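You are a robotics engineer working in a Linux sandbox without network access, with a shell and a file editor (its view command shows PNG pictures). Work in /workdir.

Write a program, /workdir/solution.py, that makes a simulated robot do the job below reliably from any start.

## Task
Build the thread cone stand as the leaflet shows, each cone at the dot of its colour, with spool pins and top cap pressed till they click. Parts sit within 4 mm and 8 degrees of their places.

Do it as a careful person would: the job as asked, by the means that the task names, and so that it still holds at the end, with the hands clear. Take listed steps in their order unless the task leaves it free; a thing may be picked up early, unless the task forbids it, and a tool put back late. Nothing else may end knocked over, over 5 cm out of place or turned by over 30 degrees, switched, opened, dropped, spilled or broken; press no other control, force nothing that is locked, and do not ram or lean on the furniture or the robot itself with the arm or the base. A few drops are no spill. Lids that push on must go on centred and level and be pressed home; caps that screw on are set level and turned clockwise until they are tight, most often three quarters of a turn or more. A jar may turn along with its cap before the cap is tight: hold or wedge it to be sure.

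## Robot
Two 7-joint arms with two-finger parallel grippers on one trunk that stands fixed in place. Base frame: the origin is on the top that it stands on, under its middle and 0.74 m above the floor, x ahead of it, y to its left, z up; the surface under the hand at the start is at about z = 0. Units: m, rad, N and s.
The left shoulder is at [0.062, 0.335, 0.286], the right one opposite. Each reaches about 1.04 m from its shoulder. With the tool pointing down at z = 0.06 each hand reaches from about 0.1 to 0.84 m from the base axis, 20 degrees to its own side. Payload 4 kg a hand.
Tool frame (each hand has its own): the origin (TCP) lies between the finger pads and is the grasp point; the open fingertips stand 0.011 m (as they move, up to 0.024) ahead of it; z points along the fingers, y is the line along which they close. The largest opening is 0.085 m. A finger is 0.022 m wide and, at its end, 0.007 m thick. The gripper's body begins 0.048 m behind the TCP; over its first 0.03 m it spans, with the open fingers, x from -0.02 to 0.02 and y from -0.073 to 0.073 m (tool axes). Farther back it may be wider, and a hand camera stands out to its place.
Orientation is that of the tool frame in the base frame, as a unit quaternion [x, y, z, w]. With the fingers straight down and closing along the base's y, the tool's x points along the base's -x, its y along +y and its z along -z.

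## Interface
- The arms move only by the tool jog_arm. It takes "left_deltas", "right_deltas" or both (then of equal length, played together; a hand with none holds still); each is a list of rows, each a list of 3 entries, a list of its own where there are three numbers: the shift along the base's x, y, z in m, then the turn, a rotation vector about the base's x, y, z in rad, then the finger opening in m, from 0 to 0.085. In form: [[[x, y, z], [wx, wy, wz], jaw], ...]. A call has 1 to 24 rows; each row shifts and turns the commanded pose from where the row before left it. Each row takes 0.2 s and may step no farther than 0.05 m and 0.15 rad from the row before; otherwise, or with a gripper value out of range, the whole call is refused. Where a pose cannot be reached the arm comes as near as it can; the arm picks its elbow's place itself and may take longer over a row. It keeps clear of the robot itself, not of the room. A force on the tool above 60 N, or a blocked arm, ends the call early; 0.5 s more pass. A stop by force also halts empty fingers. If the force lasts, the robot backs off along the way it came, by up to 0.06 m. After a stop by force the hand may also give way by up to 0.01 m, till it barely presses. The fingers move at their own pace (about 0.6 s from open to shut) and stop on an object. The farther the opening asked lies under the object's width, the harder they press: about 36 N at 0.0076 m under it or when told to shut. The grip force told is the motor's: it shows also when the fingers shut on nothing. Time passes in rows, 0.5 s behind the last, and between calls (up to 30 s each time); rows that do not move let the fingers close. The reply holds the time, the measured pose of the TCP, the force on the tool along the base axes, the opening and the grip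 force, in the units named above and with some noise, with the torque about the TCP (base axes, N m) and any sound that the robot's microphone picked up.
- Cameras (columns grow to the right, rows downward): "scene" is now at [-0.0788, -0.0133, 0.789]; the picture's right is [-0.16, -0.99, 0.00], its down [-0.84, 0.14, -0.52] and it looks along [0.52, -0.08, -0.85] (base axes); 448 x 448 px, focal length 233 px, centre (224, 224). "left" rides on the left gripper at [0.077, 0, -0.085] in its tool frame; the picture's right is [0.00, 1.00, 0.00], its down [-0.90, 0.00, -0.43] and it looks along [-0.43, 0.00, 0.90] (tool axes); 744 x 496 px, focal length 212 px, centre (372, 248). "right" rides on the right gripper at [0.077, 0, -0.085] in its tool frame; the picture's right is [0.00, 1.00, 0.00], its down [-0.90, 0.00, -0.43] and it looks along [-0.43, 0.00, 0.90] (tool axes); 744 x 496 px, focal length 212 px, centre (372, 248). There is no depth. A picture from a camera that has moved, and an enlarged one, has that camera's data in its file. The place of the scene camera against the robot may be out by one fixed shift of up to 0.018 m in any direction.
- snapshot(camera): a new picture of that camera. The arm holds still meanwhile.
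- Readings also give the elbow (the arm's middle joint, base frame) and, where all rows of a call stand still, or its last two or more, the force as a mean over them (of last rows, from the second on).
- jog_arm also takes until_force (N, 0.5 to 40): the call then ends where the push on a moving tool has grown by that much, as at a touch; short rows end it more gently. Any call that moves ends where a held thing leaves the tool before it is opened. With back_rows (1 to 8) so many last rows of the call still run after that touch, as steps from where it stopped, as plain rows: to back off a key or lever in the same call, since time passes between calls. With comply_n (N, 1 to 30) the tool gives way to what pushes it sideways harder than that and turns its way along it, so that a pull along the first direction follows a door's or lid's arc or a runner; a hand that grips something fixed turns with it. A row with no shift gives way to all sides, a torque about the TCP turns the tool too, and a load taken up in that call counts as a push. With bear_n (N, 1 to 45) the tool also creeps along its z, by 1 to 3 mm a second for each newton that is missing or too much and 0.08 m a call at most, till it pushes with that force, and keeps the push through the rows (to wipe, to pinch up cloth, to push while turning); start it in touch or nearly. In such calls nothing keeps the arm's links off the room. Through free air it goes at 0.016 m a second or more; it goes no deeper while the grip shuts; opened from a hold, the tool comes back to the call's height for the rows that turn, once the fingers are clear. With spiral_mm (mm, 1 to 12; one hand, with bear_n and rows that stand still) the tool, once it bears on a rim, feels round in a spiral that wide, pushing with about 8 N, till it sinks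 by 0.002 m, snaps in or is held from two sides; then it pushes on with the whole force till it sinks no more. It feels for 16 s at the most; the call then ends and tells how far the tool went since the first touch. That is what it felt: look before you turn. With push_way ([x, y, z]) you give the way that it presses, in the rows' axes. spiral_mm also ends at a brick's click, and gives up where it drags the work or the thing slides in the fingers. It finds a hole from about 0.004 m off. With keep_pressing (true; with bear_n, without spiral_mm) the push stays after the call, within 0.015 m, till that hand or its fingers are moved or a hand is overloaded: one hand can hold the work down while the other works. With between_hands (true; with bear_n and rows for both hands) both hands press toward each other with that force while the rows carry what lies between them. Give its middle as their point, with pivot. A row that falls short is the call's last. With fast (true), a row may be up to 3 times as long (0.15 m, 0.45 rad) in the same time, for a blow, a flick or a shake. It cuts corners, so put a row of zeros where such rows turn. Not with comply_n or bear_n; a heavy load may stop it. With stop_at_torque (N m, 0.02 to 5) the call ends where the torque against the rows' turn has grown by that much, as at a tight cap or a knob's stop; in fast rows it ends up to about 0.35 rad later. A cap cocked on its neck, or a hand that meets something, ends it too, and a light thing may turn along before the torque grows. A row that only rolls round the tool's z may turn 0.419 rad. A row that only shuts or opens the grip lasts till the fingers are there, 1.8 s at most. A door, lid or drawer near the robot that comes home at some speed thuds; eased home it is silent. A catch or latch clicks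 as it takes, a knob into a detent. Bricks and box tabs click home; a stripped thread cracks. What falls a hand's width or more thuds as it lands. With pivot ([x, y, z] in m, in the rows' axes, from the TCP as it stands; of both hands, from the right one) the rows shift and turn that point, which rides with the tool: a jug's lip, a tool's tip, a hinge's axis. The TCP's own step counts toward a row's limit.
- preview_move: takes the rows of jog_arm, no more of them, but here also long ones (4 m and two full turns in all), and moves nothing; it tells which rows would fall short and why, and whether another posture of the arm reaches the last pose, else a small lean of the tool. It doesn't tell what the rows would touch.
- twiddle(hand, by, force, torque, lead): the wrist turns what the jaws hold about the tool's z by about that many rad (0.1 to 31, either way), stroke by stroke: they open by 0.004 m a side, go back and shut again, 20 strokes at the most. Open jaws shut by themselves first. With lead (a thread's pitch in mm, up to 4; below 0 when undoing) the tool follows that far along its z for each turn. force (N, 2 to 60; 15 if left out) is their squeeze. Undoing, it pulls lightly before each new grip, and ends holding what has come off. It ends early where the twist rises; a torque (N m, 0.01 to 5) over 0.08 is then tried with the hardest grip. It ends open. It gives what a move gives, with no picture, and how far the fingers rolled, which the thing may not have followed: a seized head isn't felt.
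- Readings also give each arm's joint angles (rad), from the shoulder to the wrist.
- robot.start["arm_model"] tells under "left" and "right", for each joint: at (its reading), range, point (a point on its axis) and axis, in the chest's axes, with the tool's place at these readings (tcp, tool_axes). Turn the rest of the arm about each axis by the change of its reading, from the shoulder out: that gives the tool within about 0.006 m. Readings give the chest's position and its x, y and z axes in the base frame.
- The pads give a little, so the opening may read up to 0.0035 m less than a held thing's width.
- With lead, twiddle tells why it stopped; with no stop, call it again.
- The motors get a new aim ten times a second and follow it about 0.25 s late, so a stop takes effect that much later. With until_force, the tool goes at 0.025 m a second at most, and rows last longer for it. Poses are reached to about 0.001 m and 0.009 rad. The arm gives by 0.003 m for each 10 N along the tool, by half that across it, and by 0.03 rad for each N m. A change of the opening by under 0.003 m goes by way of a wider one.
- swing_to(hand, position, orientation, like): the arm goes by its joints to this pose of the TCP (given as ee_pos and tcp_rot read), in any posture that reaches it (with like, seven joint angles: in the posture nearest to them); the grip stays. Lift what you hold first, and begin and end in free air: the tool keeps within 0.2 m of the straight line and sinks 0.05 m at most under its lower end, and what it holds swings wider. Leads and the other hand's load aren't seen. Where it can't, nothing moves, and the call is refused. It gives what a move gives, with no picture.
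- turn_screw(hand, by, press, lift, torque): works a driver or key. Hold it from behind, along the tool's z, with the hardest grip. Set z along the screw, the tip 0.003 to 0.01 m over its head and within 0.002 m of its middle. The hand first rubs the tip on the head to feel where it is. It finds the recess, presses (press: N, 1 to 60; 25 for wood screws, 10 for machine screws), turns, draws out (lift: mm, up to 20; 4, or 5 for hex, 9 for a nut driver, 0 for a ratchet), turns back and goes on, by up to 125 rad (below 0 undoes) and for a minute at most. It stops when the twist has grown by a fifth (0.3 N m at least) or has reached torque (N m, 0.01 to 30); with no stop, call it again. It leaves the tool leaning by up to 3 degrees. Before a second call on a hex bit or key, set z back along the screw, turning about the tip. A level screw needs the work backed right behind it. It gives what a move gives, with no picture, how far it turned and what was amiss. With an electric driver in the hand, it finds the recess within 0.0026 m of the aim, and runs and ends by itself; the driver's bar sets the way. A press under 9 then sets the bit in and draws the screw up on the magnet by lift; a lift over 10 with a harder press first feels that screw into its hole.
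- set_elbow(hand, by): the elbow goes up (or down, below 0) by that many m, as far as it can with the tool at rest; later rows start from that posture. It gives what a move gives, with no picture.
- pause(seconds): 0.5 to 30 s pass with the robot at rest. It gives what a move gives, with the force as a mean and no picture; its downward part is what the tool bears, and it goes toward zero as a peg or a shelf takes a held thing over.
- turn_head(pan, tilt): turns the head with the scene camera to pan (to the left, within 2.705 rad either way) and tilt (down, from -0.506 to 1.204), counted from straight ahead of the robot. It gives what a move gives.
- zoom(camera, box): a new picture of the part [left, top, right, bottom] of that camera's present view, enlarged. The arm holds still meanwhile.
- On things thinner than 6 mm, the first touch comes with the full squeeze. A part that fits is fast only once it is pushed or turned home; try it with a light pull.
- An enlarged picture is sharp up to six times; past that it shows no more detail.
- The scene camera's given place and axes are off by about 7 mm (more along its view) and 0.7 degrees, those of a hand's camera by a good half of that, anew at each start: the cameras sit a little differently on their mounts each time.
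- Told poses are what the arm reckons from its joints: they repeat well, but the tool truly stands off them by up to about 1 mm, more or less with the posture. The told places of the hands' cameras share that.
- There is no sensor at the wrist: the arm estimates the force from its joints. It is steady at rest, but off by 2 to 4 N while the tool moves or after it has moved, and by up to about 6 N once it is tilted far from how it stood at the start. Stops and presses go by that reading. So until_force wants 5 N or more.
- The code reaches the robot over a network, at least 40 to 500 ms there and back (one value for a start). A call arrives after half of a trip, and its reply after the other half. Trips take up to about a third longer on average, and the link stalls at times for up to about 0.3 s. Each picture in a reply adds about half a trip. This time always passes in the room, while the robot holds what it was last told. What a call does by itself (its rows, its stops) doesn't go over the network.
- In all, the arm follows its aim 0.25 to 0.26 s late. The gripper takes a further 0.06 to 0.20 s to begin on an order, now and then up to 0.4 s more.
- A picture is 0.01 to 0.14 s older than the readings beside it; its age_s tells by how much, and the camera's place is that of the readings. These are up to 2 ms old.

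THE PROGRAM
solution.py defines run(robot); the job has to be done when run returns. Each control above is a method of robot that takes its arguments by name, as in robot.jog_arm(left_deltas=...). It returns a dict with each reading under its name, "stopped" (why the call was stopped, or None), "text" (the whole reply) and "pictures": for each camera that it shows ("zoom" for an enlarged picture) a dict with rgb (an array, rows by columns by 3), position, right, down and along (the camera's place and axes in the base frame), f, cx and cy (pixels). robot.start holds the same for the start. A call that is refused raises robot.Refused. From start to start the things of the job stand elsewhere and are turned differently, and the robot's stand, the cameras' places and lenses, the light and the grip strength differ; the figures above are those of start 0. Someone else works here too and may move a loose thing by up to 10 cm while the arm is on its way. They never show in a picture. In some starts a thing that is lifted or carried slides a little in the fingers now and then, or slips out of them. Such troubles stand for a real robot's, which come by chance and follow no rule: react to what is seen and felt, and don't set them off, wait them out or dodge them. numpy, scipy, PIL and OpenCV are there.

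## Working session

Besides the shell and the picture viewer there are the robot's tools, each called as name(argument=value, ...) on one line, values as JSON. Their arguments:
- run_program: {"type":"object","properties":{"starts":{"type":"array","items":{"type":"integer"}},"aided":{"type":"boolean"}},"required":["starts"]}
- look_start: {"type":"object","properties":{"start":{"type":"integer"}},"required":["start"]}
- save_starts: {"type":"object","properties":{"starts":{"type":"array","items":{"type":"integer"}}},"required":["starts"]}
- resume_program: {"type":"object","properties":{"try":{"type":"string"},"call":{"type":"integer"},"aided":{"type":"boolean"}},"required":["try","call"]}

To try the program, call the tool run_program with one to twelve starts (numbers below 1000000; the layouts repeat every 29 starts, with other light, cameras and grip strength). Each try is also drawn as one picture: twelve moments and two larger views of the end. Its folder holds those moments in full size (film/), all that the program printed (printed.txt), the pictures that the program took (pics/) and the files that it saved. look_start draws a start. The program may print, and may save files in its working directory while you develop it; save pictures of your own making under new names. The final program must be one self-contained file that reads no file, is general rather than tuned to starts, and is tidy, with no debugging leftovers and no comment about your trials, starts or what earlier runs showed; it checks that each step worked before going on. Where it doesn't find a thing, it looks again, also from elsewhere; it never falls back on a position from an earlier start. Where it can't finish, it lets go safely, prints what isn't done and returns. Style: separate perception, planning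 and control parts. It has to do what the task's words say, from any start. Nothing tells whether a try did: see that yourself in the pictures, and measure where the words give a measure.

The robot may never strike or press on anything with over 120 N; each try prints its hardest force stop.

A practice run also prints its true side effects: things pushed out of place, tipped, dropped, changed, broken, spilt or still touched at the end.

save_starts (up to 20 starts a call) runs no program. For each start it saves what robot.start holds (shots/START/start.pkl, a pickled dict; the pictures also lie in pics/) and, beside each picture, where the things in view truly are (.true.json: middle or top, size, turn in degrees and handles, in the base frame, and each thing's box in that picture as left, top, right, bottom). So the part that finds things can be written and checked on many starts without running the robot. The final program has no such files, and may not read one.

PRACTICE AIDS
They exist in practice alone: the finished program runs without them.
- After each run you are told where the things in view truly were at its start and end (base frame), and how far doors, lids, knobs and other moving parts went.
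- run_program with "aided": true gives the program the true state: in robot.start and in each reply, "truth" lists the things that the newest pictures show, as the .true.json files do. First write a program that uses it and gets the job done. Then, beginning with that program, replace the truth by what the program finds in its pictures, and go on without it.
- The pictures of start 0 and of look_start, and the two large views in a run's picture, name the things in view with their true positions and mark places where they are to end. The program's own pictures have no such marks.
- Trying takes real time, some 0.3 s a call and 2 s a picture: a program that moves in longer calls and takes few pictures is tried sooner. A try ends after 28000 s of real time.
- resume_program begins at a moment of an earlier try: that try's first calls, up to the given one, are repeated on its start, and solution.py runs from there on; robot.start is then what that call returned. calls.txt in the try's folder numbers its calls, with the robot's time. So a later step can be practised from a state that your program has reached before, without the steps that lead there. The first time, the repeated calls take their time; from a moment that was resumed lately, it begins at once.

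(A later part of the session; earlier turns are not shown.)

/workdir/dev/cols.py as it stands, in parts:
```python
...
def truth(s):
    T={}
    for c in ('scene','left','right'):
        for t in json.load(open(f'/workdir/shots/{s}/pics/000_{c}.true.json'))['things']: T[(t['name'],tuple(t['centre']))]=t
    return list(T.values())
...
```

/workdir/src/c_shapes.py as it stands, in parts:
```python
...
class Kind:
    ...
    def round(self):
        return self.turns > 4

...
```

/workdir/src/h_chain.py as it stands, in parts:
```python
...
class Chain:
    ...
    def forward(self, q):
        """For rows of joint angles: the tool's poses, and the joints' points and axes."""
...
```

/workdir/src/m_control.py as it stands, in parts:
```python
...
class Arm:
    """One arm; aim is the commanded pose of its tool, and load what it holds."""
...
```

```bash
cd /workdir && cat dev/trace.py dev/lib.py dev/t9.py dev/watchdog.py dev/ed.py dev/fits.py dev/cols.py dev/drop_test.py; nproc; free -g
```

```text
# ---- development tracing (not part of the final program)
import pickle, time, traceback
np.set_printoptions(precision=4,suppress=True,linewidth=170)
_T={'t':0.0,'n':0,'pic':0,'views':[],'truth':{},'last':''}
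def _log(*a): print(f"[{_T['t']:.0f}s c{_T['n']} p{_T['pic']}]",*a,flush=True)
def _mm(v): return (np.asarray(v)*1000).round(1)
class _Spy:
    def __init__(s,robot): s._r=robot; s.start=robot.start; s.Refused=robot.Refused
    def __getattr__(s,name):
        f=getattr(s._r,name)
        def call(**k):
            r=f(**k); _T['n']+=1; _T['t']=r.get('time_s',_T['t']); _T['pic']+=len(r.get('pictures') or {})
            keys=('time_s','left_','right_','chest','head ','left joints','right joints','Picture','picture')
            ex=[l for l in r['text'].split('\n') if l and not l.startswith(keys)]
            if name=='preview_move':
                if 'every row is in reach' not in r['text']: _log('   preview:',r['text'][:260].replace('\n',' | '))
            elif name in('jog_arm','set_elbow','swing_to'):
                ex=[l[:150] for l in ex if not('until_force' in k and 'as much as was asked' in l)]
                if ex: _log('   ',name,{a:b for a,b in k.items() if 'deltas' not in a},ex)
                _T['reply']=r
            if r.get('truth'):
                now=[(t['name'],np.array(t['centre']),t['tilt'],t['yaw']) for t in r['truth']]
                _T['truth']=now
            return r
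        return call
def _wrap(cls,name,before=None,after=None):
    f=getattr(cls,name) if isinstance(cls,type) else cls[name]
    def g(*a,**k):
        if before: before(*a,**k)
        t=time.process_time(); r=f(*a,**k)
        if after: after(r,time.process_time()-t,*a,**k)
        return r
    if isinstance(cls,type): setattr(cls,name,g)
    else: cls[name]=g
def _take(v,dt,self,cam,pts=None):
    _T['views'].append(dict(pic=_T['pic'],cam=cam,zoom=pts is not None,mount=self.mounts.get(cam) and (np.array(self.mounts[cam].p),np.array(self.mounts[cam].R)),mat=self.mat[cam],
        arms={s:(np.array(a.pose.p),np.array(a.pose.R),a.width,a.joints) for s,a in self.arms.items()},truth=_T['truth']))
    v.number=len(_T['views'])-1
_wrap(Eyes,'take',after=_take)
_FITS=[]
def _fit(r,dt,shape,pose,views,spread,*a,**k):
    nm=next((n for n,s in [(x.name,x.shape) for x in [PIN,LOWER_MAST,UPPER_MAST]+LOOSE_PARTS]+[('plate',PLATE),('board',BOARD),('peg',BAR_WITH_PEG)] if s is shape),'?')
    caller=traceback.extract_stack(limit=3)[0].name
    if caller not in('fit_part','find_plate','calibrate','<genexpr>','<listcomp>','fit_held'):
        _FITS.append((getattr(views[0],'number',-1),caller,nm,np.array(pose.p),np.array(pose.R),np.array(r.pose.p),np.array(r.pose.R),r.support))
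        _log(f'   fit {caller} {nm} v{getattr(views[0],"number",-1)} d',_mm(r.pose.p-pose.p),'rot',(rotvec_of(r.pose.R@pose.R.T)*57.3).round(1),f'sup {r.support:.2f} shown {r.shown:.2f}')
_wrap(globals(),'fit_shape',after=_fit)
def _th(t): return f'{t.kind.name}({t.middle[0]:.3f},{t.middle[1]:.3f},{t.middle[2]:.3f} T{np.degrees(t.pose.tilt):.0f} r{t.rating:.2f})'
def _things(b): _log('things:',*[_th(t) for t in b.things if t.state=='loose'])
_wrap(Builder,'survey',after=lambda r,dt,b:(_log('survey cpu',round(dt,1),'board',b.bench.board.p,b.bench.board.yaw.round(3),'scene',_mm(b.eyes.mounts['scene'].p),[s.kind.name for s in b.steps[8:12]]),_things(b.bench)))
_wrap(Builder,'calibrate',after=lambda r,dt,b,a:_log('calibrated',a.side,len(r[1]),_mm(b.eyes.mounts[a.side].p),rotvec_of(b.eyes.mounts[a.side].R),'plate',r[0].p,r[0].yaw.round(4)))
_wrap(Builder,'install',before=lambda b,s:_log('== STEP',s.kind.name,s.x))
_wrap(Builder,'look_at',before=lambda b,a,pts,*r,**k:_log('  look',a.side,pts.mean(0).round(3)))
def _ch(r,dt,b,s):
    t,ways,stage=r; w=ways[0]
    _log('  choose',_th(t),'insp' if t.inspected else '',w.arm.side,f'cost {w.cost:.1f} pitch {np.degrees(np.pi-w.held.tilt):.0f} tooltilt {np.degrees(np.pi-w.grasp.tilt):.0f} held',_mm(w.held.p),'STAGE' if stage else '',f'cpu {dt:.1f}')
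_wrap(Builder,'choose',after=_ch)
def _insp(r,dt,b,v,t):
    _FITS.append((v.number,'inspect',t.kind.name,np.array(t.pose.p),np.array(t.pose.R),np.array(t.pose.p),np.array(t.pose.R),t.rating)); _log('  inspected',f'v{v.number}',_th(t),f'cpu {dt:.1f}')
_wrap(Bench,'inspect',after=_insp)
_wrap(Bench,'forget',before=lambda b,t,ghost=False:_log('  forget',_th(t),'ghost' if ghost else '') if not {f.name for f in traceback.extract_stack(limit=4)}&{'take','_prune'} else None)
def _true(P,kind):
    c=P.to_world(kind.shape.middle)
    L=[t for t in _T['truth'] if kind.name.split()[-1] in t[0]]
    if not L: return None
    t=min(L,key=lambda t:np.linalg.norm(t[1]-c))
    return (t[1]-c,t[2]) if np.linalg.norm(t[1]-c)<0.03 else None
def _held(r,dt,view,kind,pose,tool):
    _FITS.append((view.number,'held',kind.name,np.array(pose.p),np.array(pose.R),np.array(r.pose.p),np.array(r.pose.R),r.support))
    t=_true(r.pose,kind)
    _log(f'   held v{view.number} d',_mm((r.pose.p-pose.p)@tool.R),'rot',(rotvec_of(r.pose.R@pose.R.T)@tool.R*57.3).round(1),f'sup {r.support:.2f}',*(('TRUE-est',_mm(t[0]@tool.R),'tilt',t[1],'vs',np.degrees(r.pose.tilt).round(1)) if t else ()))
_wrap(globals(),'fit_held',after=_held)
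_wrap(Builder,'take',after=lambda r,dt,b,t,w:_log('  take',r,'width',w[0].arm.width,'q',w[0].arm.joints.round(1)))
_wrap(Builder,'slide_in',before=lambda b,a,s,g:_T.update(home=g@a.load.held.inverse()),after=lambda r,dt,b,a,s,g:(_log('  slide_in',r,'q',a.joints.round(1)),_T.pop('home')))
_wrap(Arm,'feel',after=lambda r,dt,a,p,f,*x:_log('   feel',f,r,_mm(a.pose.p-_T.get('home',p).p),'F',_T['reply'][a.side+'_ft_force']) if r or 'home' in _T else None)
_run=run
def run(robot):
    pickle.dump({k:v for k,v in robot.start.items() if k!='pictures'},open('start.pkl','wb'))
    try: _run(_Spy(robot))
    finally:
        pickle.dump((_T['views'],_FITS),open('trace.pkl','wb')); _log('end, cpu',round(time.process_time()))
import glob, json, pickle, sys, os
for _f in sorted(glob.glob('/workdir/src/[a-y]_*.py')):
    exec(compile(open(_f).read(), _f, 'exec'))
from PIL import Image
np.set_printoptions(precision=4,suppress=True,linewidth=170)
def load_pic(path):
    p=json.load(open(path.replace('.png','.json'))); p['rgb']=np.array(Image.open(path).convert('RGB')); return p
def draw(view,items,img=None,col=(0,255,0),up=1):
    img=cv2.resize(view.rgb,None,fx=up,fy=up,interpolation=cv2.INTER_CUBIC) if img is None else img
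    for shape,pose in items:
        P,_=shape.edges(pose.to_local(view.pose.p),5/view.scale(pose.p)/up)
        for u in (view.project(pose.to_world(P))+.5)*up-.5:
            if np.abs(u).max()<5000: cv2.circle(img,(int(round(u[0]*16)),int(round(u[1]*16))),12,col,-1,cv2.LINE_AA,4)
    return img
def montage(ims,cols,path,scale=1.0):
    h=max(i.shape[0] for i in ims); w=max(i.shape[1] for i in ims)
    W=np.zeros((h*((len(ims)+cols-1)//cols),w*cols,3),np.uint8)
    for k,i in enumerate(ims): W[k//cols*h:k//cols*h+i.shape[0],k%cols*w:k%cols*w+i.shape[1]]=i
    if scale!=1: W=cv2.resize(W,None,fx=scale,fy=scale,interpolation=cv2.INTER_AREA)
    Image.fromarray(W).save(path)

def run_views(run):
    """the views of a traced run, rebuilt"""
    run=glob.glob(f'/workdir/runs/{run}' if 'start' in run else f'/workdir/runs/{run}_*')[0]; s=int(run.split('start')[-1])
    metas,fits=pickle.load(open(run+'/trace.pkl','rb'))[:2]
    files=[f for f in sorted(glob.glob(run+'/pics/*.png'),key=lambda f:int(os.path.basename(f).split('_')[0])) if not os.path.basename(f).startswith('000')]
    d=pickle.load(open('/workdir/shots/0/start.pkl','rb'))
    if os.path.exists(run+'/start.pkl'): d=pickle.load(open(run+'/start.pkl','rb'))
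    chains={a:Chain(d['arm_model'][a],Pose(d['chest position'],np.array(d['chest axes']).T)) for a in('left','right')}
    def get(i):
        m=metas[i]; v=View(load_pic(files[i]),Pose(*m['mount']) if m['mount'] else Pose(),[(POST,Pose())])
        for side,(p,R,w,q) in m['arms'].items():
            v.screens+=[(finger_shape(round(w*1000)),Pose(p,R))]
            v.screens+=[] if side==m['cam'] else [(WRIST,Pose(p,R)),(chains[side].links(q),Pose())]
        v.masks=colour_masks(v,m['mat']); v.meta=m; v.file=files[i]
        return v
    return get,metas,fits
def th(t): return f'{t.kind.name}({t.middle[0]:.3f},{t.middle[1]:.3f},{t.middle[2]:.3f} T{np.degrees(t.pose.tilt):.0f} r{t.rating:.2f})'
from lib import *
from cols import truth
for s in range(20):
    d=pickle.load(open(f'/workdir/shots/{s}/start.pkl','rb'))
    class R: start=d
    out=[]
    for side in('left','right'):
        arm=Arm(R,side); rows=arm.rows_along(straight(arm.aim,Pose(arm.aim.p,rot(Z*np.sign(arm.joints[6]))@arm.aim.R).at_height(0.46),0.04))
        q=arm.chain.track(arm.joints,rows); e=arm.chain.forward(np.r_[[arm.joints],q])[1][:,3]
        out.append(f'{side} elbow y {e[0,1]:.3f} maxout {np.abs(e[:,1]).max()-abs(e[0,1]):.3f} end {e[-1,1]:.3f} q4 {q[-1,3]:.2f} q6 {q[-1,5]:.2f} q7 {q[-1,6]:.1f} ok {arm.chain.solve(rows[-1:])[1][0]}')
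    print(s,*out)
print(parked(arm).p,parked(arm).axis)

import threading as _threading, os as _os, time as _time
def _watch():
    t0=_time.time()
    while _time.time()-t0<WATCH and _time.process_time()<900: _time.sleep(2)
    print('WATCHDOG',flush=True); _os._exit(1)
_threading.Thread(target=_watch,daemon=True).start()
def sub(path,a,b,cnt=1):
    path='/workdir/'+path; s=open(path).read(); assert a in s,(path,a); open(path,'w').write(s.replace(a,b,cnt))
def between(path,a,b,new):
    """replaces from the start of a up to the start of b"""
    path='/workdir/'+path; s=open(path).read(); i=s.index(a); j=s.index(b,i+1) if b else len(s); open(path,'w').write(s[:i]+new+s[j:])
"""usage: fits.py RUN v1 v2 ... : shows the logged fits of these views (blue: start, green: result)"""
from lib import *
get,metas,fits=run_views(sys.argv[1])
S={x.name:x.shape for x in [PIN,LOWER_MAST,UPPER_MAST]+LOOSE_PARTS}; S.update(plate=PLATE,board=BOARD,peg=BAR_WITH_PEG)
ims=[]
for a in sys.argv[2:]:
    n=int(a.rstrip('r')); v=get(n); img=v.rgb.copy()
    for f in fits:
        if f[0]==n and not a.endswith('r'): draw(v,[(S[f[2]],Pose(f[5],f[6]))],img)
    cv2.putText(img,str(n),(5,22),0,0.7,(255,255,0),2); ims.append(img)
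k=len(ims); montage(ims,min(k,2) if k<5 else 3,'/workdir/m1.png',1.0 if k<5 else 0.67)
from lib import *
def truth(s):
    T={}
    for c in ('scene','left','right'):
        for t in json.load(open(f'/workdir/shots/{s}/pics/000_{c}.true.json'))['things']: T[(t['name'],tuple(t['centre']))]=t
    return list(T.values())
def mat_colour(rgb):
    a=cv2.blur(rgb,(3,3)).astype(np.float32)+4; r,g,b=a[...,0],a[...,1],a[...,2]
    m=(r>1.15*g)&(b>0.98*g)&(r<1.8*g)&(b<1.35*g)&(r>50)
    return np.median(a[m],axis=0),m.sum()
if __name__=='__main__':
  S={}
  for s in range(20):
    d=pickle.load(open(f'/workdir/shots/{s}/start.pkl','rb')); T=truth(s); line=f'{s} '
    for c in ('scene','left','right'):
        v=View(d['pictures'][c]); mc,n=mat_colour(v.rgb); line+=f' {mc.astype(int)}'
        if c=='scene': continue
        R=Rotation.from_quat(d[c+'_tcp_rot']).as_matrix(); tool=Pose(d[c+'_ee_pos'],R)
        if s<3: print((tool.inverse()@v.told).p,(tool.inverse()@v.told).axis)
        v.screens=[hand_screen(0.085,tool)]
        for t in T:
            if t['name'] in('spool pin','lower mast','upper mast'): continue
            P=np.array([t['centre']])
            if not v.shows(P,margin=10)[0]: continue
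            u=v.project(P)[0].round().astype(int); rr=max(1,int(v.scale(P[0])*min(t['size'][:2])*0.3))
            px=v.rgb[u[1]-rr:u[1]+rr+1,u[0]-rr:u[0]+rr+1].reshape(-1,3)+4.0
            S.setdefault(t['name'],[]).append(np.log(np.median(px,axis=0)/mc))
    print(line)
  for k,a in S.items():
    a=np.array(a); f=np.c_[a.mean(1),a[:,0]-a[:,1],a[:,2]-a[:,1]]
    print(k,len(a),'L,rg,bg',*[np.percentile(f[:,i],[3,25,50,75,97]).round(2) for i in range(3)])
  d=pickle.load(open(f'/workdir/shots/1/start.pkl','rb')); ims=[]
  v=View(d['pictures']['right']); tool=Pose(d['right_ee_pos'],Rotation.from_quat(d['right_tcp_rot']).as_matrix())
  mc,_=mat_colour(v.rgb)
  for n,(x,y) in dict(table=(200,100),table2=(270,260),floor=(60,100),plate=(450,140),cap=(364,45),cap2=(364,38),rack=(445,198),leaf=(470,275),wall=(500,470),grip=(370,450),pad=(283,310),dotY=(602,95),dotR=(555,95),dotG=(490,96),dotB=(443,96)).items():
    a=np.log((v.rgb[y-1:y+2,x-1:x+2].reshape(-1,3).mean(0)+4)/mc); print(n,np.round([a.mean(),a[0]-a[1],a[2]-a[1]],2),end='; ')
  sc=hand_screen(0.085,tool); yy,xx=np.mgrid[0:496:4,0:744:4]; px=np.c_[xx.ravel(),yy.ravel()]
  hid=~v.shows(v.on_level(px,0),[sc],-5); im=v.rgb.copy(); im[px[hid,1],px[hid,0]]=(0,255,0); ims.append(im[230:,100:644])
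  p=load_pic('/workdir/runs/004_start0/pics/026_left.png'); v=View(p); tool=v.told@Pose([0.077,0,-0.0843],np.array([[0,1,0],[-.9026,0,-.4305],[-.4305,0,.9026]]).T).inverse()
  hid=~v.shows(v.on_level(px,0),[hand_screen(0,tool)],-5); im=v.rgb.copy(); im[px[hid,1],px[hid,0]]=(0,255,0); ims.append(im[230:,100:644])
  montage(ims,2,'/workdir/m1.png')

def _build(self):
    self.lost_at=None
    self.survey()
    S=self.steps; P=self.bench.plate
    plan=[(S[0],[0.09,-0.08,0]),(S[1],[-0.08,0.0,0]),(S[12],[-0.1,0.075,0]),(S[14],[0.2,0.0,0]),(S[2],[-0.05,-0.23,0]),(S[16],[0.05,0.07,0])]
    spots=[]
    for step,at in plan:
        try:
            arm=self.fetch(step)
            spot=P.to_world(np.array(at,float)); spots.append(spot)
            tool=arm.aim.shifted((spot-arm.aim.p)*[1,1,0]); tool=tool.shifted((0.15-tool.to_world(arm.load.points)[:,2].min())*Z)
            self.travel(arm,[tool]); arm.load=None; arm.grip(0.05); self.robot.pause(seconds=1.5)
            self.eyes.take(arm.side); _log('dropped',step.kind.name,spot,[(t[0],t[1],t[2]) for t in _T['truth'] if t[2]>20])
        except Trouble as t: _log('trouble',t)
    for arm in self.arms: self.park(arm)
    _log('scene from',len(_T['views'])); self.scene_views()
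    arm=self.nearer_arm(P.p)
    self.look_at(arm,P.to_world(PLATE.corners),0.33); self.eyes.take(arm.side)
    for name,c,tilt,_ in [t for t in _T['truth'] if t[2]>20 and ('mast' in t[0] or 'pin' in t[0])]:
        try:
            self.look_at(arm,circle(0.05,0,8)+c,0.24); self.eyes.take(arm.side); self.eyes.take(arm.side,circle(0.07,0,8)+c); _log('saw',name,c,tilt,len(_T['views'])-1)
        except Trouble as t: _log('trouble',t)
Builder.build=_build
2
               total        used        free      shared  buff/cache   available
Mem:               3           0           3           0           0           3
Swap:              0           0           0
```

```bash
cd /workdir/dev && cat > t10.py <<'E'
from lib import *
for s in range(20):
    d=pickle.load(open(f'/workdir/shots/{s}/start.pkl','rb'))
    class R: start=d
    out=[]
    for side in('left','right'):
        arm=Arm(R,side)
        ax=arm.chain.forward(arm.joints[None])[2][0]
        out.append(f'{side} {arm.pose.p.round(2)} yaw {arm.pose.yaw:.2f} q {arm.joints.round(1)} a7z {ax[6,2]:.0f} a1z {ax[0,2]:.0f}')
    print(s,*out,d['head pan, tilt'])
print(arm.chain.limits, arm.chain.points)
E
timeout 100 python3 t10.py
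```

```text
0 left [0.54 0.05 0.32] yaw -3.14 q [ 0.4  0.6 -0.4  1.   0.2  1.6  2.5] a7z -1 a1z -1 right [ 0.52 -0.35  0.28] yaw 3.14 q [ 0.6  0.5  1.1  1.5 -0.5  1.4 -2.7] a7z 1 a1z 1 [-0.161, 1.019]
1 left [0.43 0.33 0.28] yaw 3.14 q [-0.9  0.6 -1.6  1.7  0.7  1.5  2.4] a7z -1 a1z -1 right [ 0.44 -0.14  0.32] yaw 3.14 q [-0.   0.3 -0.7  1.5  0.2  1.4  2.5] a7z 1 a1z 1 [0.068, 0.981]
2 left [0.54 0.07 0.28] yaw -3.14 q [ 0.2  0.7 -0.5  1.1  0.3  1.5  2.4] a7z -1 a1z -1 right [ 0.48 -0.39  0.33] yaw -3.14 q [ 0.7  0.5  1.3  1.5 -0.5  1.5 -2.5] a7z 1 a1z 1 [-0.093, 1.18]
3 left [0.44 0.12 0.27] yaw 3.14 q [ 0.   0.4 -0.7  1.6  0.3  1.3  2.4] a7z -1 a1z -1 right [ 0.41 -0.21  0.36] yaw 3.14 q [-0.5  0.3 -1.2  1.5  0.3  1.5  2.5] a7z 1 a1z 1 [0.106, 1.178]
4 left [0.41 0.21 0.36] yaw 3.14 q [ 0.   0.2 -0.4  1.5  0.1  1.5  2.8] a7z -1 a1z -1 right [ 0.43 -0.15  0.32] yaw -3.14 q [-0.1  0.3 -0.7  1.5  0.2  1.4  2.5] a7z 1 a1z 1 [0.136, 1.072]
5 left [0.44 0.14 0.27] yaw 3.14 q [ 0.1  0.4 -0.6  1.6  0.2  1.2  2.5] a7z -1 a1z -1 right [ 0.46 -0.29  0.35] yaw -3.14 q [-0.7  0.5 -1.4  1.4  0.5  1.6  2.5] a7z 1 a1z 1 [-0.112, 1.192]
6 left [0.42 0.19 0.32] yaw 3.14 q [-0.5  0.4 -1.2  1.6  0.4  1.4  2.4] a7z -1 a1z -1 right [ 0.42 -0.19  0.34] yaw 3.14 q [-0.4  0.3 -1.   1.5  0.3  1.4  2.5] a7z 1 a1z 1 [0.159, 1.11]
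7 left [0.51 0.27 0.28] yaw -3.14 q [-0.5  0.6 -1.1  1.5  0.6  1.4  2.5] a7z -1 a1z -1 right [ 0.5  -0.22  0.29] yaw 3.14 q [-0.4  0.6 -1.1  1.5  0.5  1.4  2.4] a7z 1 a1z 1 [0.031, 0.948]
8 left [0.54 0.04 0.33] yaw 3.14 q [ 0.4  0.7 -0.3  0.9  0.2  1.6  2.5] a7z -1 a1z -1 right [ 0.48 -0.47  0.32] yaw 3.14 q [ 0.3  0.4  0.9  1.5 -0.3  1.4 -2.5] a7z 1 a1z 1 [-0.281, 1.201]
9 left [0.45 0.1  0.26] yaw 3.14 q [ 0.2  0.4 -0.6  1.5  0.2  1.3  2.4] a7z -1 a1z -1 right [ 0.48 -0.26  0.25] yaw -3.14 q [-0.5  0.5 -1.   1.6  0.5  1.3  2.5] a7z 1 a1z 1 [-0.209, 1.201]
10 left [0.48 0.26 0.33] yaw 3.14 q [-0.4  0.4 -0.8  1.4  0.3  1.4  2.7] a7z -1 a1z -1 right [ 0.44 -0.12  0.27] yaw 3.14 q [ 0.   0.4 -0.6  1.6  0.3  1.2  2.4] a7z 1 a1z 1 [-0.059, 1.129]
11 left [0.52 0.17 0.25] yaw -3.14 q [-0.1  0.6 -0.7  1.4  0.4  1.3  2.5] a7z -1 a1z -1 right [ 0.45 -0.3   0.29] yaw 3.14 q [-0.8  0.7 -1.5  1.6  0.7  1.5  2.4] a7z 1 a1z 1 [-0.042, 1.133]
12 left [0.45 0.09 0.27] yaw 3.14 q [ 0.2  0.4 -0.5  1.5  0.2  1.3  2.4] a7z -1 a1z -1 right [ 0.46 -0.3   0.35] yaw 3.14 q [-0.8  0.5 -1.4  1.5  0.5  1.6  2.5] a7z 1 a1z 1 [-0.047, 0.88]
13 left [0.46 0.29 0.34] yaw 3.14 q [-0.7  0.5 -1.3  1.5  0.4  1.5  2.6] a7z -1 a1z -1 right [ 0.37 -0.04  0.35] yaw 3.14 q [ 0.7  0.3  0.   1.4 -0.   1.5  2.4] a7z 1 a1z 1 [0.052, 1.201]
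14 left [0.36 0.1  0.35] yaw -3.14 q [ 0.3  0.2 -0.4  1.5  0.1  1.4  2.4] a7z -1 a1z -1 right [ 0.48 -0.25  0.33] yaw 3.14 q [-0.6  0.6 -1.4  1.4  0.6  1.6  2.4] a7z 1 a1z 1 [0.072, 1.059]
15 left [0.44 0.13 0.32] yaw 3.14 q [ 0.2  0.3 -0.5  1.4  0.1  1.4  2.5] a7z -1 a1z -1 right [ 0.41 -0.21  0.34] yaw 3.14 q [-0.6  0.4 -1.3  1.6  0.3  1.5  2.4] a7z 1 a1z 1 [-0.103, 0.946]
16 left [0.43 0.15 0.31] yaw 3.14 q [-0.1  0.3 -0.7  1.5  0.2  1.4  2.5] a7z -1 a1z -1 right [ 0.44 -0.13  0.3 ] yaw 3.14 q [ 0.   0.4 -0.7  1.5  0.2  1.4  2.4] a7z 1 a1z 1 [-0.133, 0.97]
17 left [0.41 0.21 0.32] yaw 3.14 q [-0.5  0.4 -1.2  1.6  0.3  1.4  2.5] a7z -1 a1z -1 right [ 0.44 -0.14  0.31] yaw 3.14 q [ 0.   0.4 -0.7  1.5  0.2  1.4  2.5] a7z 1 a1z 1 [0.016, 0.939]
18 left [0.41 0.2  0.33] yaw 3.14 q [-0.6  0.5 -1.4  1.6  0.5  1.5  2.3] a7z -1 a1z -1 right [ 0.41 -0.21  0.35] yaw 3.14 q [-0.6  0.4 -1.3  1.5  0.3  1.5  2.4] a7z 1 a1z 1 [0.056, 1.154]
19 left [0.42 0.19 0.29] yaw 3.14 q [-0.1  0.3 -0.6  1.7  0.1  1.3  2.6] a7z -1 a1z -1 right [ 0.48 -0.25  0.33] yaw 3.14 q [-0.5  0.5 -1.2  1.4  0.5  1.5  2.5] a7z 1 a1z 1 [0.052, 0.932]
[[-3.0543  3.0543]
 [-2.1991  2.1991]
 [-3.0543  3.0543]
 [ 0.0349  2.5307]
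 [-3.0543  3.0543]
 [-2.042   2.042 ]
 [-3.0543  3.0543]] [[ 0.06   -0.3299  0.1576]
 [ 0.0574 -0.3346  0.2859]
 [ 0.1452 -0.3917  0.4684]
 [ 0.2331 -0.4386  0.6539]
 [ 0.3981 -0.3112  0.6471]
 [ 0.4834 -0.2487  0.6421]
 [ 0.4836 -0.2484  0.4747]]
```

```bash
cd /workdir && ls runs; ls runs/013_start1; ls runs/014_start12; sed -n 1,60p runs/013_start1/printed.txt | cut -c1-260
```

```text
002_start1
003_start0
004_start0
005_start0
006_start0
007_start0
008_start0
009_start1
010_start1
011_start1
012_start1
013_start1
014_start12
014_start2
014_start7
015_start1
016_start1
calls.txt
film
film.png
pics
printed.txt
solution.py
start.pkl
trace.pkl
calls.txt
film
film.png
pics
printed.txt
solution.py
start.pkl
trace.pkl
[21s c15 p10]    fit find_board board v0 d [-2.7  2.   8.8] rot [0.2 1.1 0.1] sup 0.67 shown 0.93
[21s c15 p10]    fit find_stand board v0 d [-4.4  0.4  5.1] rot [-1.   0.8 -0.8] sup 0.66 shown 0.43
[21s c15 p10]   look left [0.35  0.074 0.024]
[30s c19 p12]   look left [0.35  0.074 0.024]
[35s c23 p14]   look left [0.35  0.074 0.024]
[39s c24 p14]     set_elbow {'hand': 'left', 'by': 0.15} ['left hand out of reach, approached as far as the arm can: row 1']
[43s c28 p16] calibrated left 3 [-1.   0.3  4.9] [ 0.006  -0.0023 -0.0141] plate [0.3307 0.0806 0.006 ] -1.5744
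[43s c28 p16]    fit survey board v11 d [ 2.5  0.6 -0. ] rot [ 0.   0.  -0.1] sup 0.45 shown 0.77
[43s c28 p16] survey cpu 14.8 board [0.356  0.0816 0.    ] -1.586 scene [ 0.3 55.6  3.2] ['yellow cone', 'red cone', 'green cone', 'blue cone']
[43s c28 p16] things: cone holder(0.151,-0.209,0.019 T13 r0.81) cone holder(0.231,0.338,0.023 T0 r0.83) cone holder(0.131,0.136,0.016 T0 r0.76) green cone(0.345,0.410,0.061 T0 r0.75) cone holder(0.493,0.416,0.022 T0 r0.82) guide bar(0.215,0.081,0.011 T0 r0.75)
[43s c28 p16] == STEP spool pin -0.118
[43s c28 p16]   choose spool pin(0.453,0.205,0.050 T0 r1.00) insp left cost 0.1 pitch 0 tooltilt 0 held [-0.  -0.  75.2]  cpu 0.4
[60s c31 p17]    fit refit spool pin v16 d [-2.5  0.4 -0. ] rot [ 0.  0. -0.] sup 0.62 shown 0.75
[68s c35 p17]   take True width 0.0087 q [ 0.3  0.5 -0.   1.9  0.   0.7  1. ]
[71s c38 p18]    held v17 d [-0.4 -0.5 -0.1] rot [ 0.2 -0.2  0. ] sup 0.54 TRUE-est [-0.3 -0.7  0.5] tilt 0 vs 0.3
[71s c38 p18]    fit sight_in plate v17 d [-1.1 -0.3  0. ] rot [-0.   0.1 -0.1] sup 0.77 shown 0.17
[75s c40 p18]     jog_arm {'until_force': 6} ["stopped in row 8 (left hand): the force on the tool changed by as much as was asked; the commanded pose now lies on the row's line, as far along as th"]
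[75s c40 p18]    feel 6 True [ 0.7 -0.3  4.3] F [0.9, 0.4, 0.5]
[80s c41 p18]     jog_arm {'until_force': 24} ['heard: snap']
[80s c41 p18]    feel 24 False [ 0.8 -0.7 -9.1] F [-2.1, 1.6, 18.7]
[80s c41 p18]   slide_in True q [ 0.3  0.4 -0.1  2.3  0.1  0.4  1. ]
[83s c44 p19]    fit install spool pin v18 d [ 0.1 -0.1 -1. ] rot [ 0.1  0.3 -0. ] sup 0.63 shown 0.76
[83s c44 p19] == STEP spool pin -0.048
[83s c44 p19]   choose spool pin(0.452,0.155,0.050 T0 r1.00) insp left cost 0.0 pitch 0 tooltilt 0 held [-0.  -0.  75.2]  cpu 0.4
[87s c47 p20]    fit refit spool pin v19 d [-1.6  0.7  0. ] rot [ 0.  0. -0.] sup 0.70 shown 0.75
[94s c51 p20]   take True width 0.0087 q [ 0.3  0.5 -0.2  1.8  0.1  0.8  1.1]
[97s c54 p21]    held v20 d [-0.5 -0.1  0.4] rot [-0.1 -0.2 -0. ] sup 0.59 TRUE-est [ 0.8  0.1 -0.9] tilt 0 vs 0.1
[97s c54 p21]    fit sight_in plate v20 d [-0.3  0.2  0. ] rot [-0.   0.  -0.1] sup 0.81 shown 0.22
[101s c56 p21]     jog_arm {'until_force': 6} ["stopped in row 8 (left hand): the force on the tool changed by as much as was asked; the commanded pose now lies on the row's line, as far along as th"]
[101s c56 p21]    feel 6 True [0.2 0.1 3.9] F [1.1, -0.4, 0.9]
[106s c57 p21]     jog_arm {'until_force': 24} ['heard: snap']
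[106s c57 p21]    feel 24 False [ 0.9 -1.  -9.7] F [-2.1, 0.4, 17.2]
[106s c57 p21]   slide_in True q [ 0.5  0.5 -0.2  2.2  0.2  0.5  0.8]
[109s c60 p22]    fit install spool pin v21 d [ 0.3 -0.9 -1.3] rot [0.2 0.3 0. ] sup 0.65 shown 0.75
[109s c60 p22] == STEP spool pin 0.048
[109s c60 p22]   choose spool pin(0.450,0.005,0.050 T0 r1.00) insp left cost 0.0 pitch 0 tooltilt 0 held [-0.  -0.  75.2]  cpu 0.4
[113s c63 p23]    fit refit spool pin v22 d [0.8 0.5 0. ] rot [ 0.  -0.1 -0. ] sup 0.73 shown 0.75
[120s c67 p23]   take True width 0.0087 q [ 0.6  0.7 -0.2  1.6  0.2  0.9  0.8]
[124s c70 p24]    held v23 d [ 0.  -0.   0.9] rot [ 0. -0. -0.] sup 0.51 TRUE-est [-0.1 -0.5 -0.2] tilt 0 vs 0.3
[124s c70 p24]    fit sight_in plate v23 d [ 0.4 -0.2 -0.2] rot [-0.2  0.1 -0.1] sup 0.75 shown 0.23
[128s c72 p24]     jog_arm {'until_force': 6} ["stopped in row 8 (left hand): the force on the tool changed by as much as was asked; the commanded pose now lies on the row's line, as far along as th"]
[128s c72 p24]    feel 6 True [-0.  -0.4  3.6] F [1.4, -1.3, 0.3]
[132s c73 p24]     jog_arm {'until_force': 24} ['heard: snap']
[132s c73 p24]    feel 24 False [ 0.4 -1.9 -8.1] F [-1.3, -0.6, 17.9]
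[132s c73 p24]   slide_in True q [ 0.7  0.6 -0.2  2.   0.2  0.6  0.6]
[135s c76 p25]    fit install spool pin v24 d [ 0.2 -0.8 -1.2] rot [0.4 0.2 0. ] sup 0.53 shown 0.75
[135s c76 p25] == STEP spool pin 0.118
[135s c76 p25]   choose spool pin(0.449,-0.045,0.050 T0 r1.00) insp left cost 0.0 pitch 0 tooltilt 0 held [-0.  -0.  75.2]  cpu 0.5
[139s c79 p26]    fit refit spool pin v25 d [ 1.7  0.6 -0.1] rot [ 0.1 -0.1 -0. ] sup 0.77 shown 0.75
[146s c83 p26]   take True width 0.0087 q [ 0.7  0.7 -0.2  1.4  0.1  1.   0.5]
[150s c86 p27]    held v26 d [-0.4  0.2  1. ] rot [-0.1 -0.1  0. ] sup 0.68 TRUE-est [ 1. -0. -1.] tilt 0 vs 0.2
[150s c86 p27]    fit sight_in plate v26 d [ 1.1  0.4 -0. ] rot [-0.  -0.2 -0.1] sup 0.80 shown 0.17
[153s c88 p27]     jog_arm {'until_force': 6} ["stopped in row 6 (left hand): the force on the tool changed by as much as was asked; the commanded pose now lies on the row's line, as far along as th"]
[153s c88 p27]    feel 6 True [-0.  -0.6 10. ] F [1.1, 0.3, 1.1]
[160s c90 p27]     jog_arm {'until_force': 24} ['heard: snap']
[160s c90 p27]    feel 24 False [ 0.5 -2.7 -6.6] F [-1.5, -0.3, 20.7]
[160s c90 p27]   slide_in True q [ 0.8  0.6 -0.2  1.8  0.1  0.7  0.3]
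[163s c93 p28]    fit install spool pin v27 d [ 0.4 -1.5 -1.5] rot [0.3 0.2 0. ] sup 0.64 shown 0.75
[163s c93 p28] == STEP cone holder -0.118
[163s c93 p28]   choose cone holder(0.231,0.338,0.023 T0 r0.83)  right cost 1.4 pitch 12 tooltilt 12 held [-4. -0. 29.]  cpu 0.8
```

```bash
cd /workdir/dev && cat t7.py; python3 - <<'E'
from cols import *
for s in (0,12):
    for t in truth(s): print(s,{k:v for k,v in t.items() if k in('name','centre','tilt','yaw','top')})
E
```

```text
from lib import *
log=pickle.load(open('/workdir/runs/016_start1/ik.pkl','rb'))
d=pickle.load(open('/workdir/shots/1/start.pkl','rb'))
ch=Chain(d['arm_model']['left'],Pose(d['chest position'],np.array(d['chest axes']).T))
def sim(q,path,W=np.ones(7),pull=0,rest=np.zeros(7),it=3):
    q=q.copy()
    for i in range(len(path.p)):
        for k in range(it):
            now,pts,ax=ch.forward(q[None]); t=path[i]
            e=np.r_[t.p-now.p[0],rotvec_of(t.R@now.R[0].T)]
            J=np.concatenate([np.cross(ax[0],now.p[0]-pts[0]),ax[0]],axis=1).T
            Jp=(W[:,None]*J.T)@np.linalg.inv(J@(W[:,None]*J.T)+1e-5*np.eye(6))
            q+=Jp@e*(0.5 if k==0 else 1)+(np.eye(7)-Jp@J)@(pull*(rest-q))
    return q
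E=[]
for tag,q0,p,R,P,RR,q1,st in log:
    q=sim(q0,Pose(P,RR)); el=lambda q:ch.forward(q[None])[1][0,3]
    m=ch.solve(Pose(P,RR)[-1].flat())[2][0,3]
    print(tag,len(P),(q-q1).round(2),'elbow err',np.linalg.norm(el(q)-el(q1)).round(3),'q3=0 model',np.linalg.norm(m-el(q1)).round(3))
0 {'name': 'cone holder', 'centre': [0.255, 0.198, 0.023], 'yaw': -165.0, 'tilt': 0}
0 {'name': 'yellow thread cone', 'centre': [0.435, -0.304, 0.062], 'yaw': 163.0, 'tilt': 0}
0 {'name': 'cone holder', 'centre': [0.284, 0.117, 0.023], 'yaw': 88.0, 'tilt': 0}
0 {'name': 'red thread cone', 'centre': [0.396, -0.418, 0.062], 'yaw': -90.0, 'tilt': 0}
0 {'name': 'cone holder', 'centre': [0.378, -0.53, 0.017], 'yaw': -156.0, 'tilt': 0}
0 {'name': 'green thread cone', 'centre': [0.414, 0.259, 0.056], 'yaw': -50.0, 'tilt': 0}
0 {'name': 'cone holder', 'centre': [0.218, -0.38, 0.023], 'yaw': -178.0, 'tilt': 0}
0 {'name': 'blue thread cone', 'centre': [0.43, 0.066, 0.062], 'yaw': -82.0, 'tilt': 0}
0 {'name': 'lower mast', 'centre': [0.451, -0.095, 0.059], 'yaw': -90.0, 'tilt': 0}
0 {'name': 'mast joiner', 'centre': [0.493, 0.217, 0.03], 'yaw': -80.0, 'tilt': 0}
0 {'name': 'upper mast', 'centre': [0.451, -0.145, 0.058], 'yaw': -90.0, 'tilt': 0}
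0 {'name': 'thread guide bar', 'centre': [0.194, -0.06, 0.011], 'yaw': -75.0, 'tilt': 0}
0 {'name': 'spool pin', 'centre': [0.451, 0.005, 0.051], 'yaw': -90.0, 'tilt': 0}
0 {'name': 'spool pin', 'centre': [0.451, -0.045, 0.051], 'yaw': -90.0, 'tilt': 0}
0 {'name': 'spool pin', 'centre': [0.451, -0.195, 0.051], 'yaw': -90.0, 'tilt': 0}
0 {'name': 'spool pin', 'centre': [0.451, -0.245, 0.051], 'yaw': -90.0, 'tilt': 0}
12 {'name': 'cone holder', 'centre': [0.22, -0.107, 0.021], 'yaw': 132.0, 'tilt': 13}
12 {'name': 'yellow thread cone', 'centre': [0.756, 0.158, 0.062], 'yaw': 71.0, 'tilt': 0}
12 {'name': 'cone holder', 'centre': [0.553, -0.18, 0.023], 'yaw': 148.0, 'tilt': 0}
12 {'name': 'red thread cone', 'centre': [0.868, 0.046, 0.062], 'yaw': 0.0, 'tilt': 0}
12 {'name': 'cone holder', 'centre': [0.95, 0.111, 0.017], 'yaw': -55.0, 'tilt': 0}
12 {'name': 'green thread cone', 'centre': [0.246, 0.07, 0.062], 'yaw': 112.0, 'tilt': 0}
12 {'name': 'cone holder', 'centre': [0.707, -0.322, 0.017], 'yaw': -156.0, 'tilt': 0}
12 {'name': 'blue thread cone', 'centre': [0.373, 0.133, 0.062], 'yaw': -67.0, 'tilt': 0}
12 {'name': 'lower mast', 'centre': [0.545, 0.101, 0.059], 'yaw': 0.0, 'tilt': 0}
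12 {'name': 'mast joiner', 'centre': [0.48, -0.216, 0.024], 'yaw': 1.0, 'tilt': 0}
12 {'name': 'upper mast', 'centre': [0.595, 0.101, 0.058], 'yaw': 0.0, 'tilt': 0}
12 {'name': 'thread guide bar', 'centre': [0.508, -0.104, 0.011], 'yaw': -176.0, 'tilt': 0}
12 {'name': 'spool pin', 'centre': [0.445, 0.101, 0.051], 'yaw': 0.0, 'tilt': 0}
12 {'name': 'spool pin', 'centre': [0.495, 0.101, 0.051], 'yaw': 0.0, 'tilt': 0}
12 {'name': 'spool pin', 'centre': [0.645, 0.101, 0.051], 'yaw': 0.0, 'tilt': 0}
12 {'name': 'spool pin', 'centre': [0.695, 0.101, 0.051], 'yaw': 0.0, 'tilt': 0}
```

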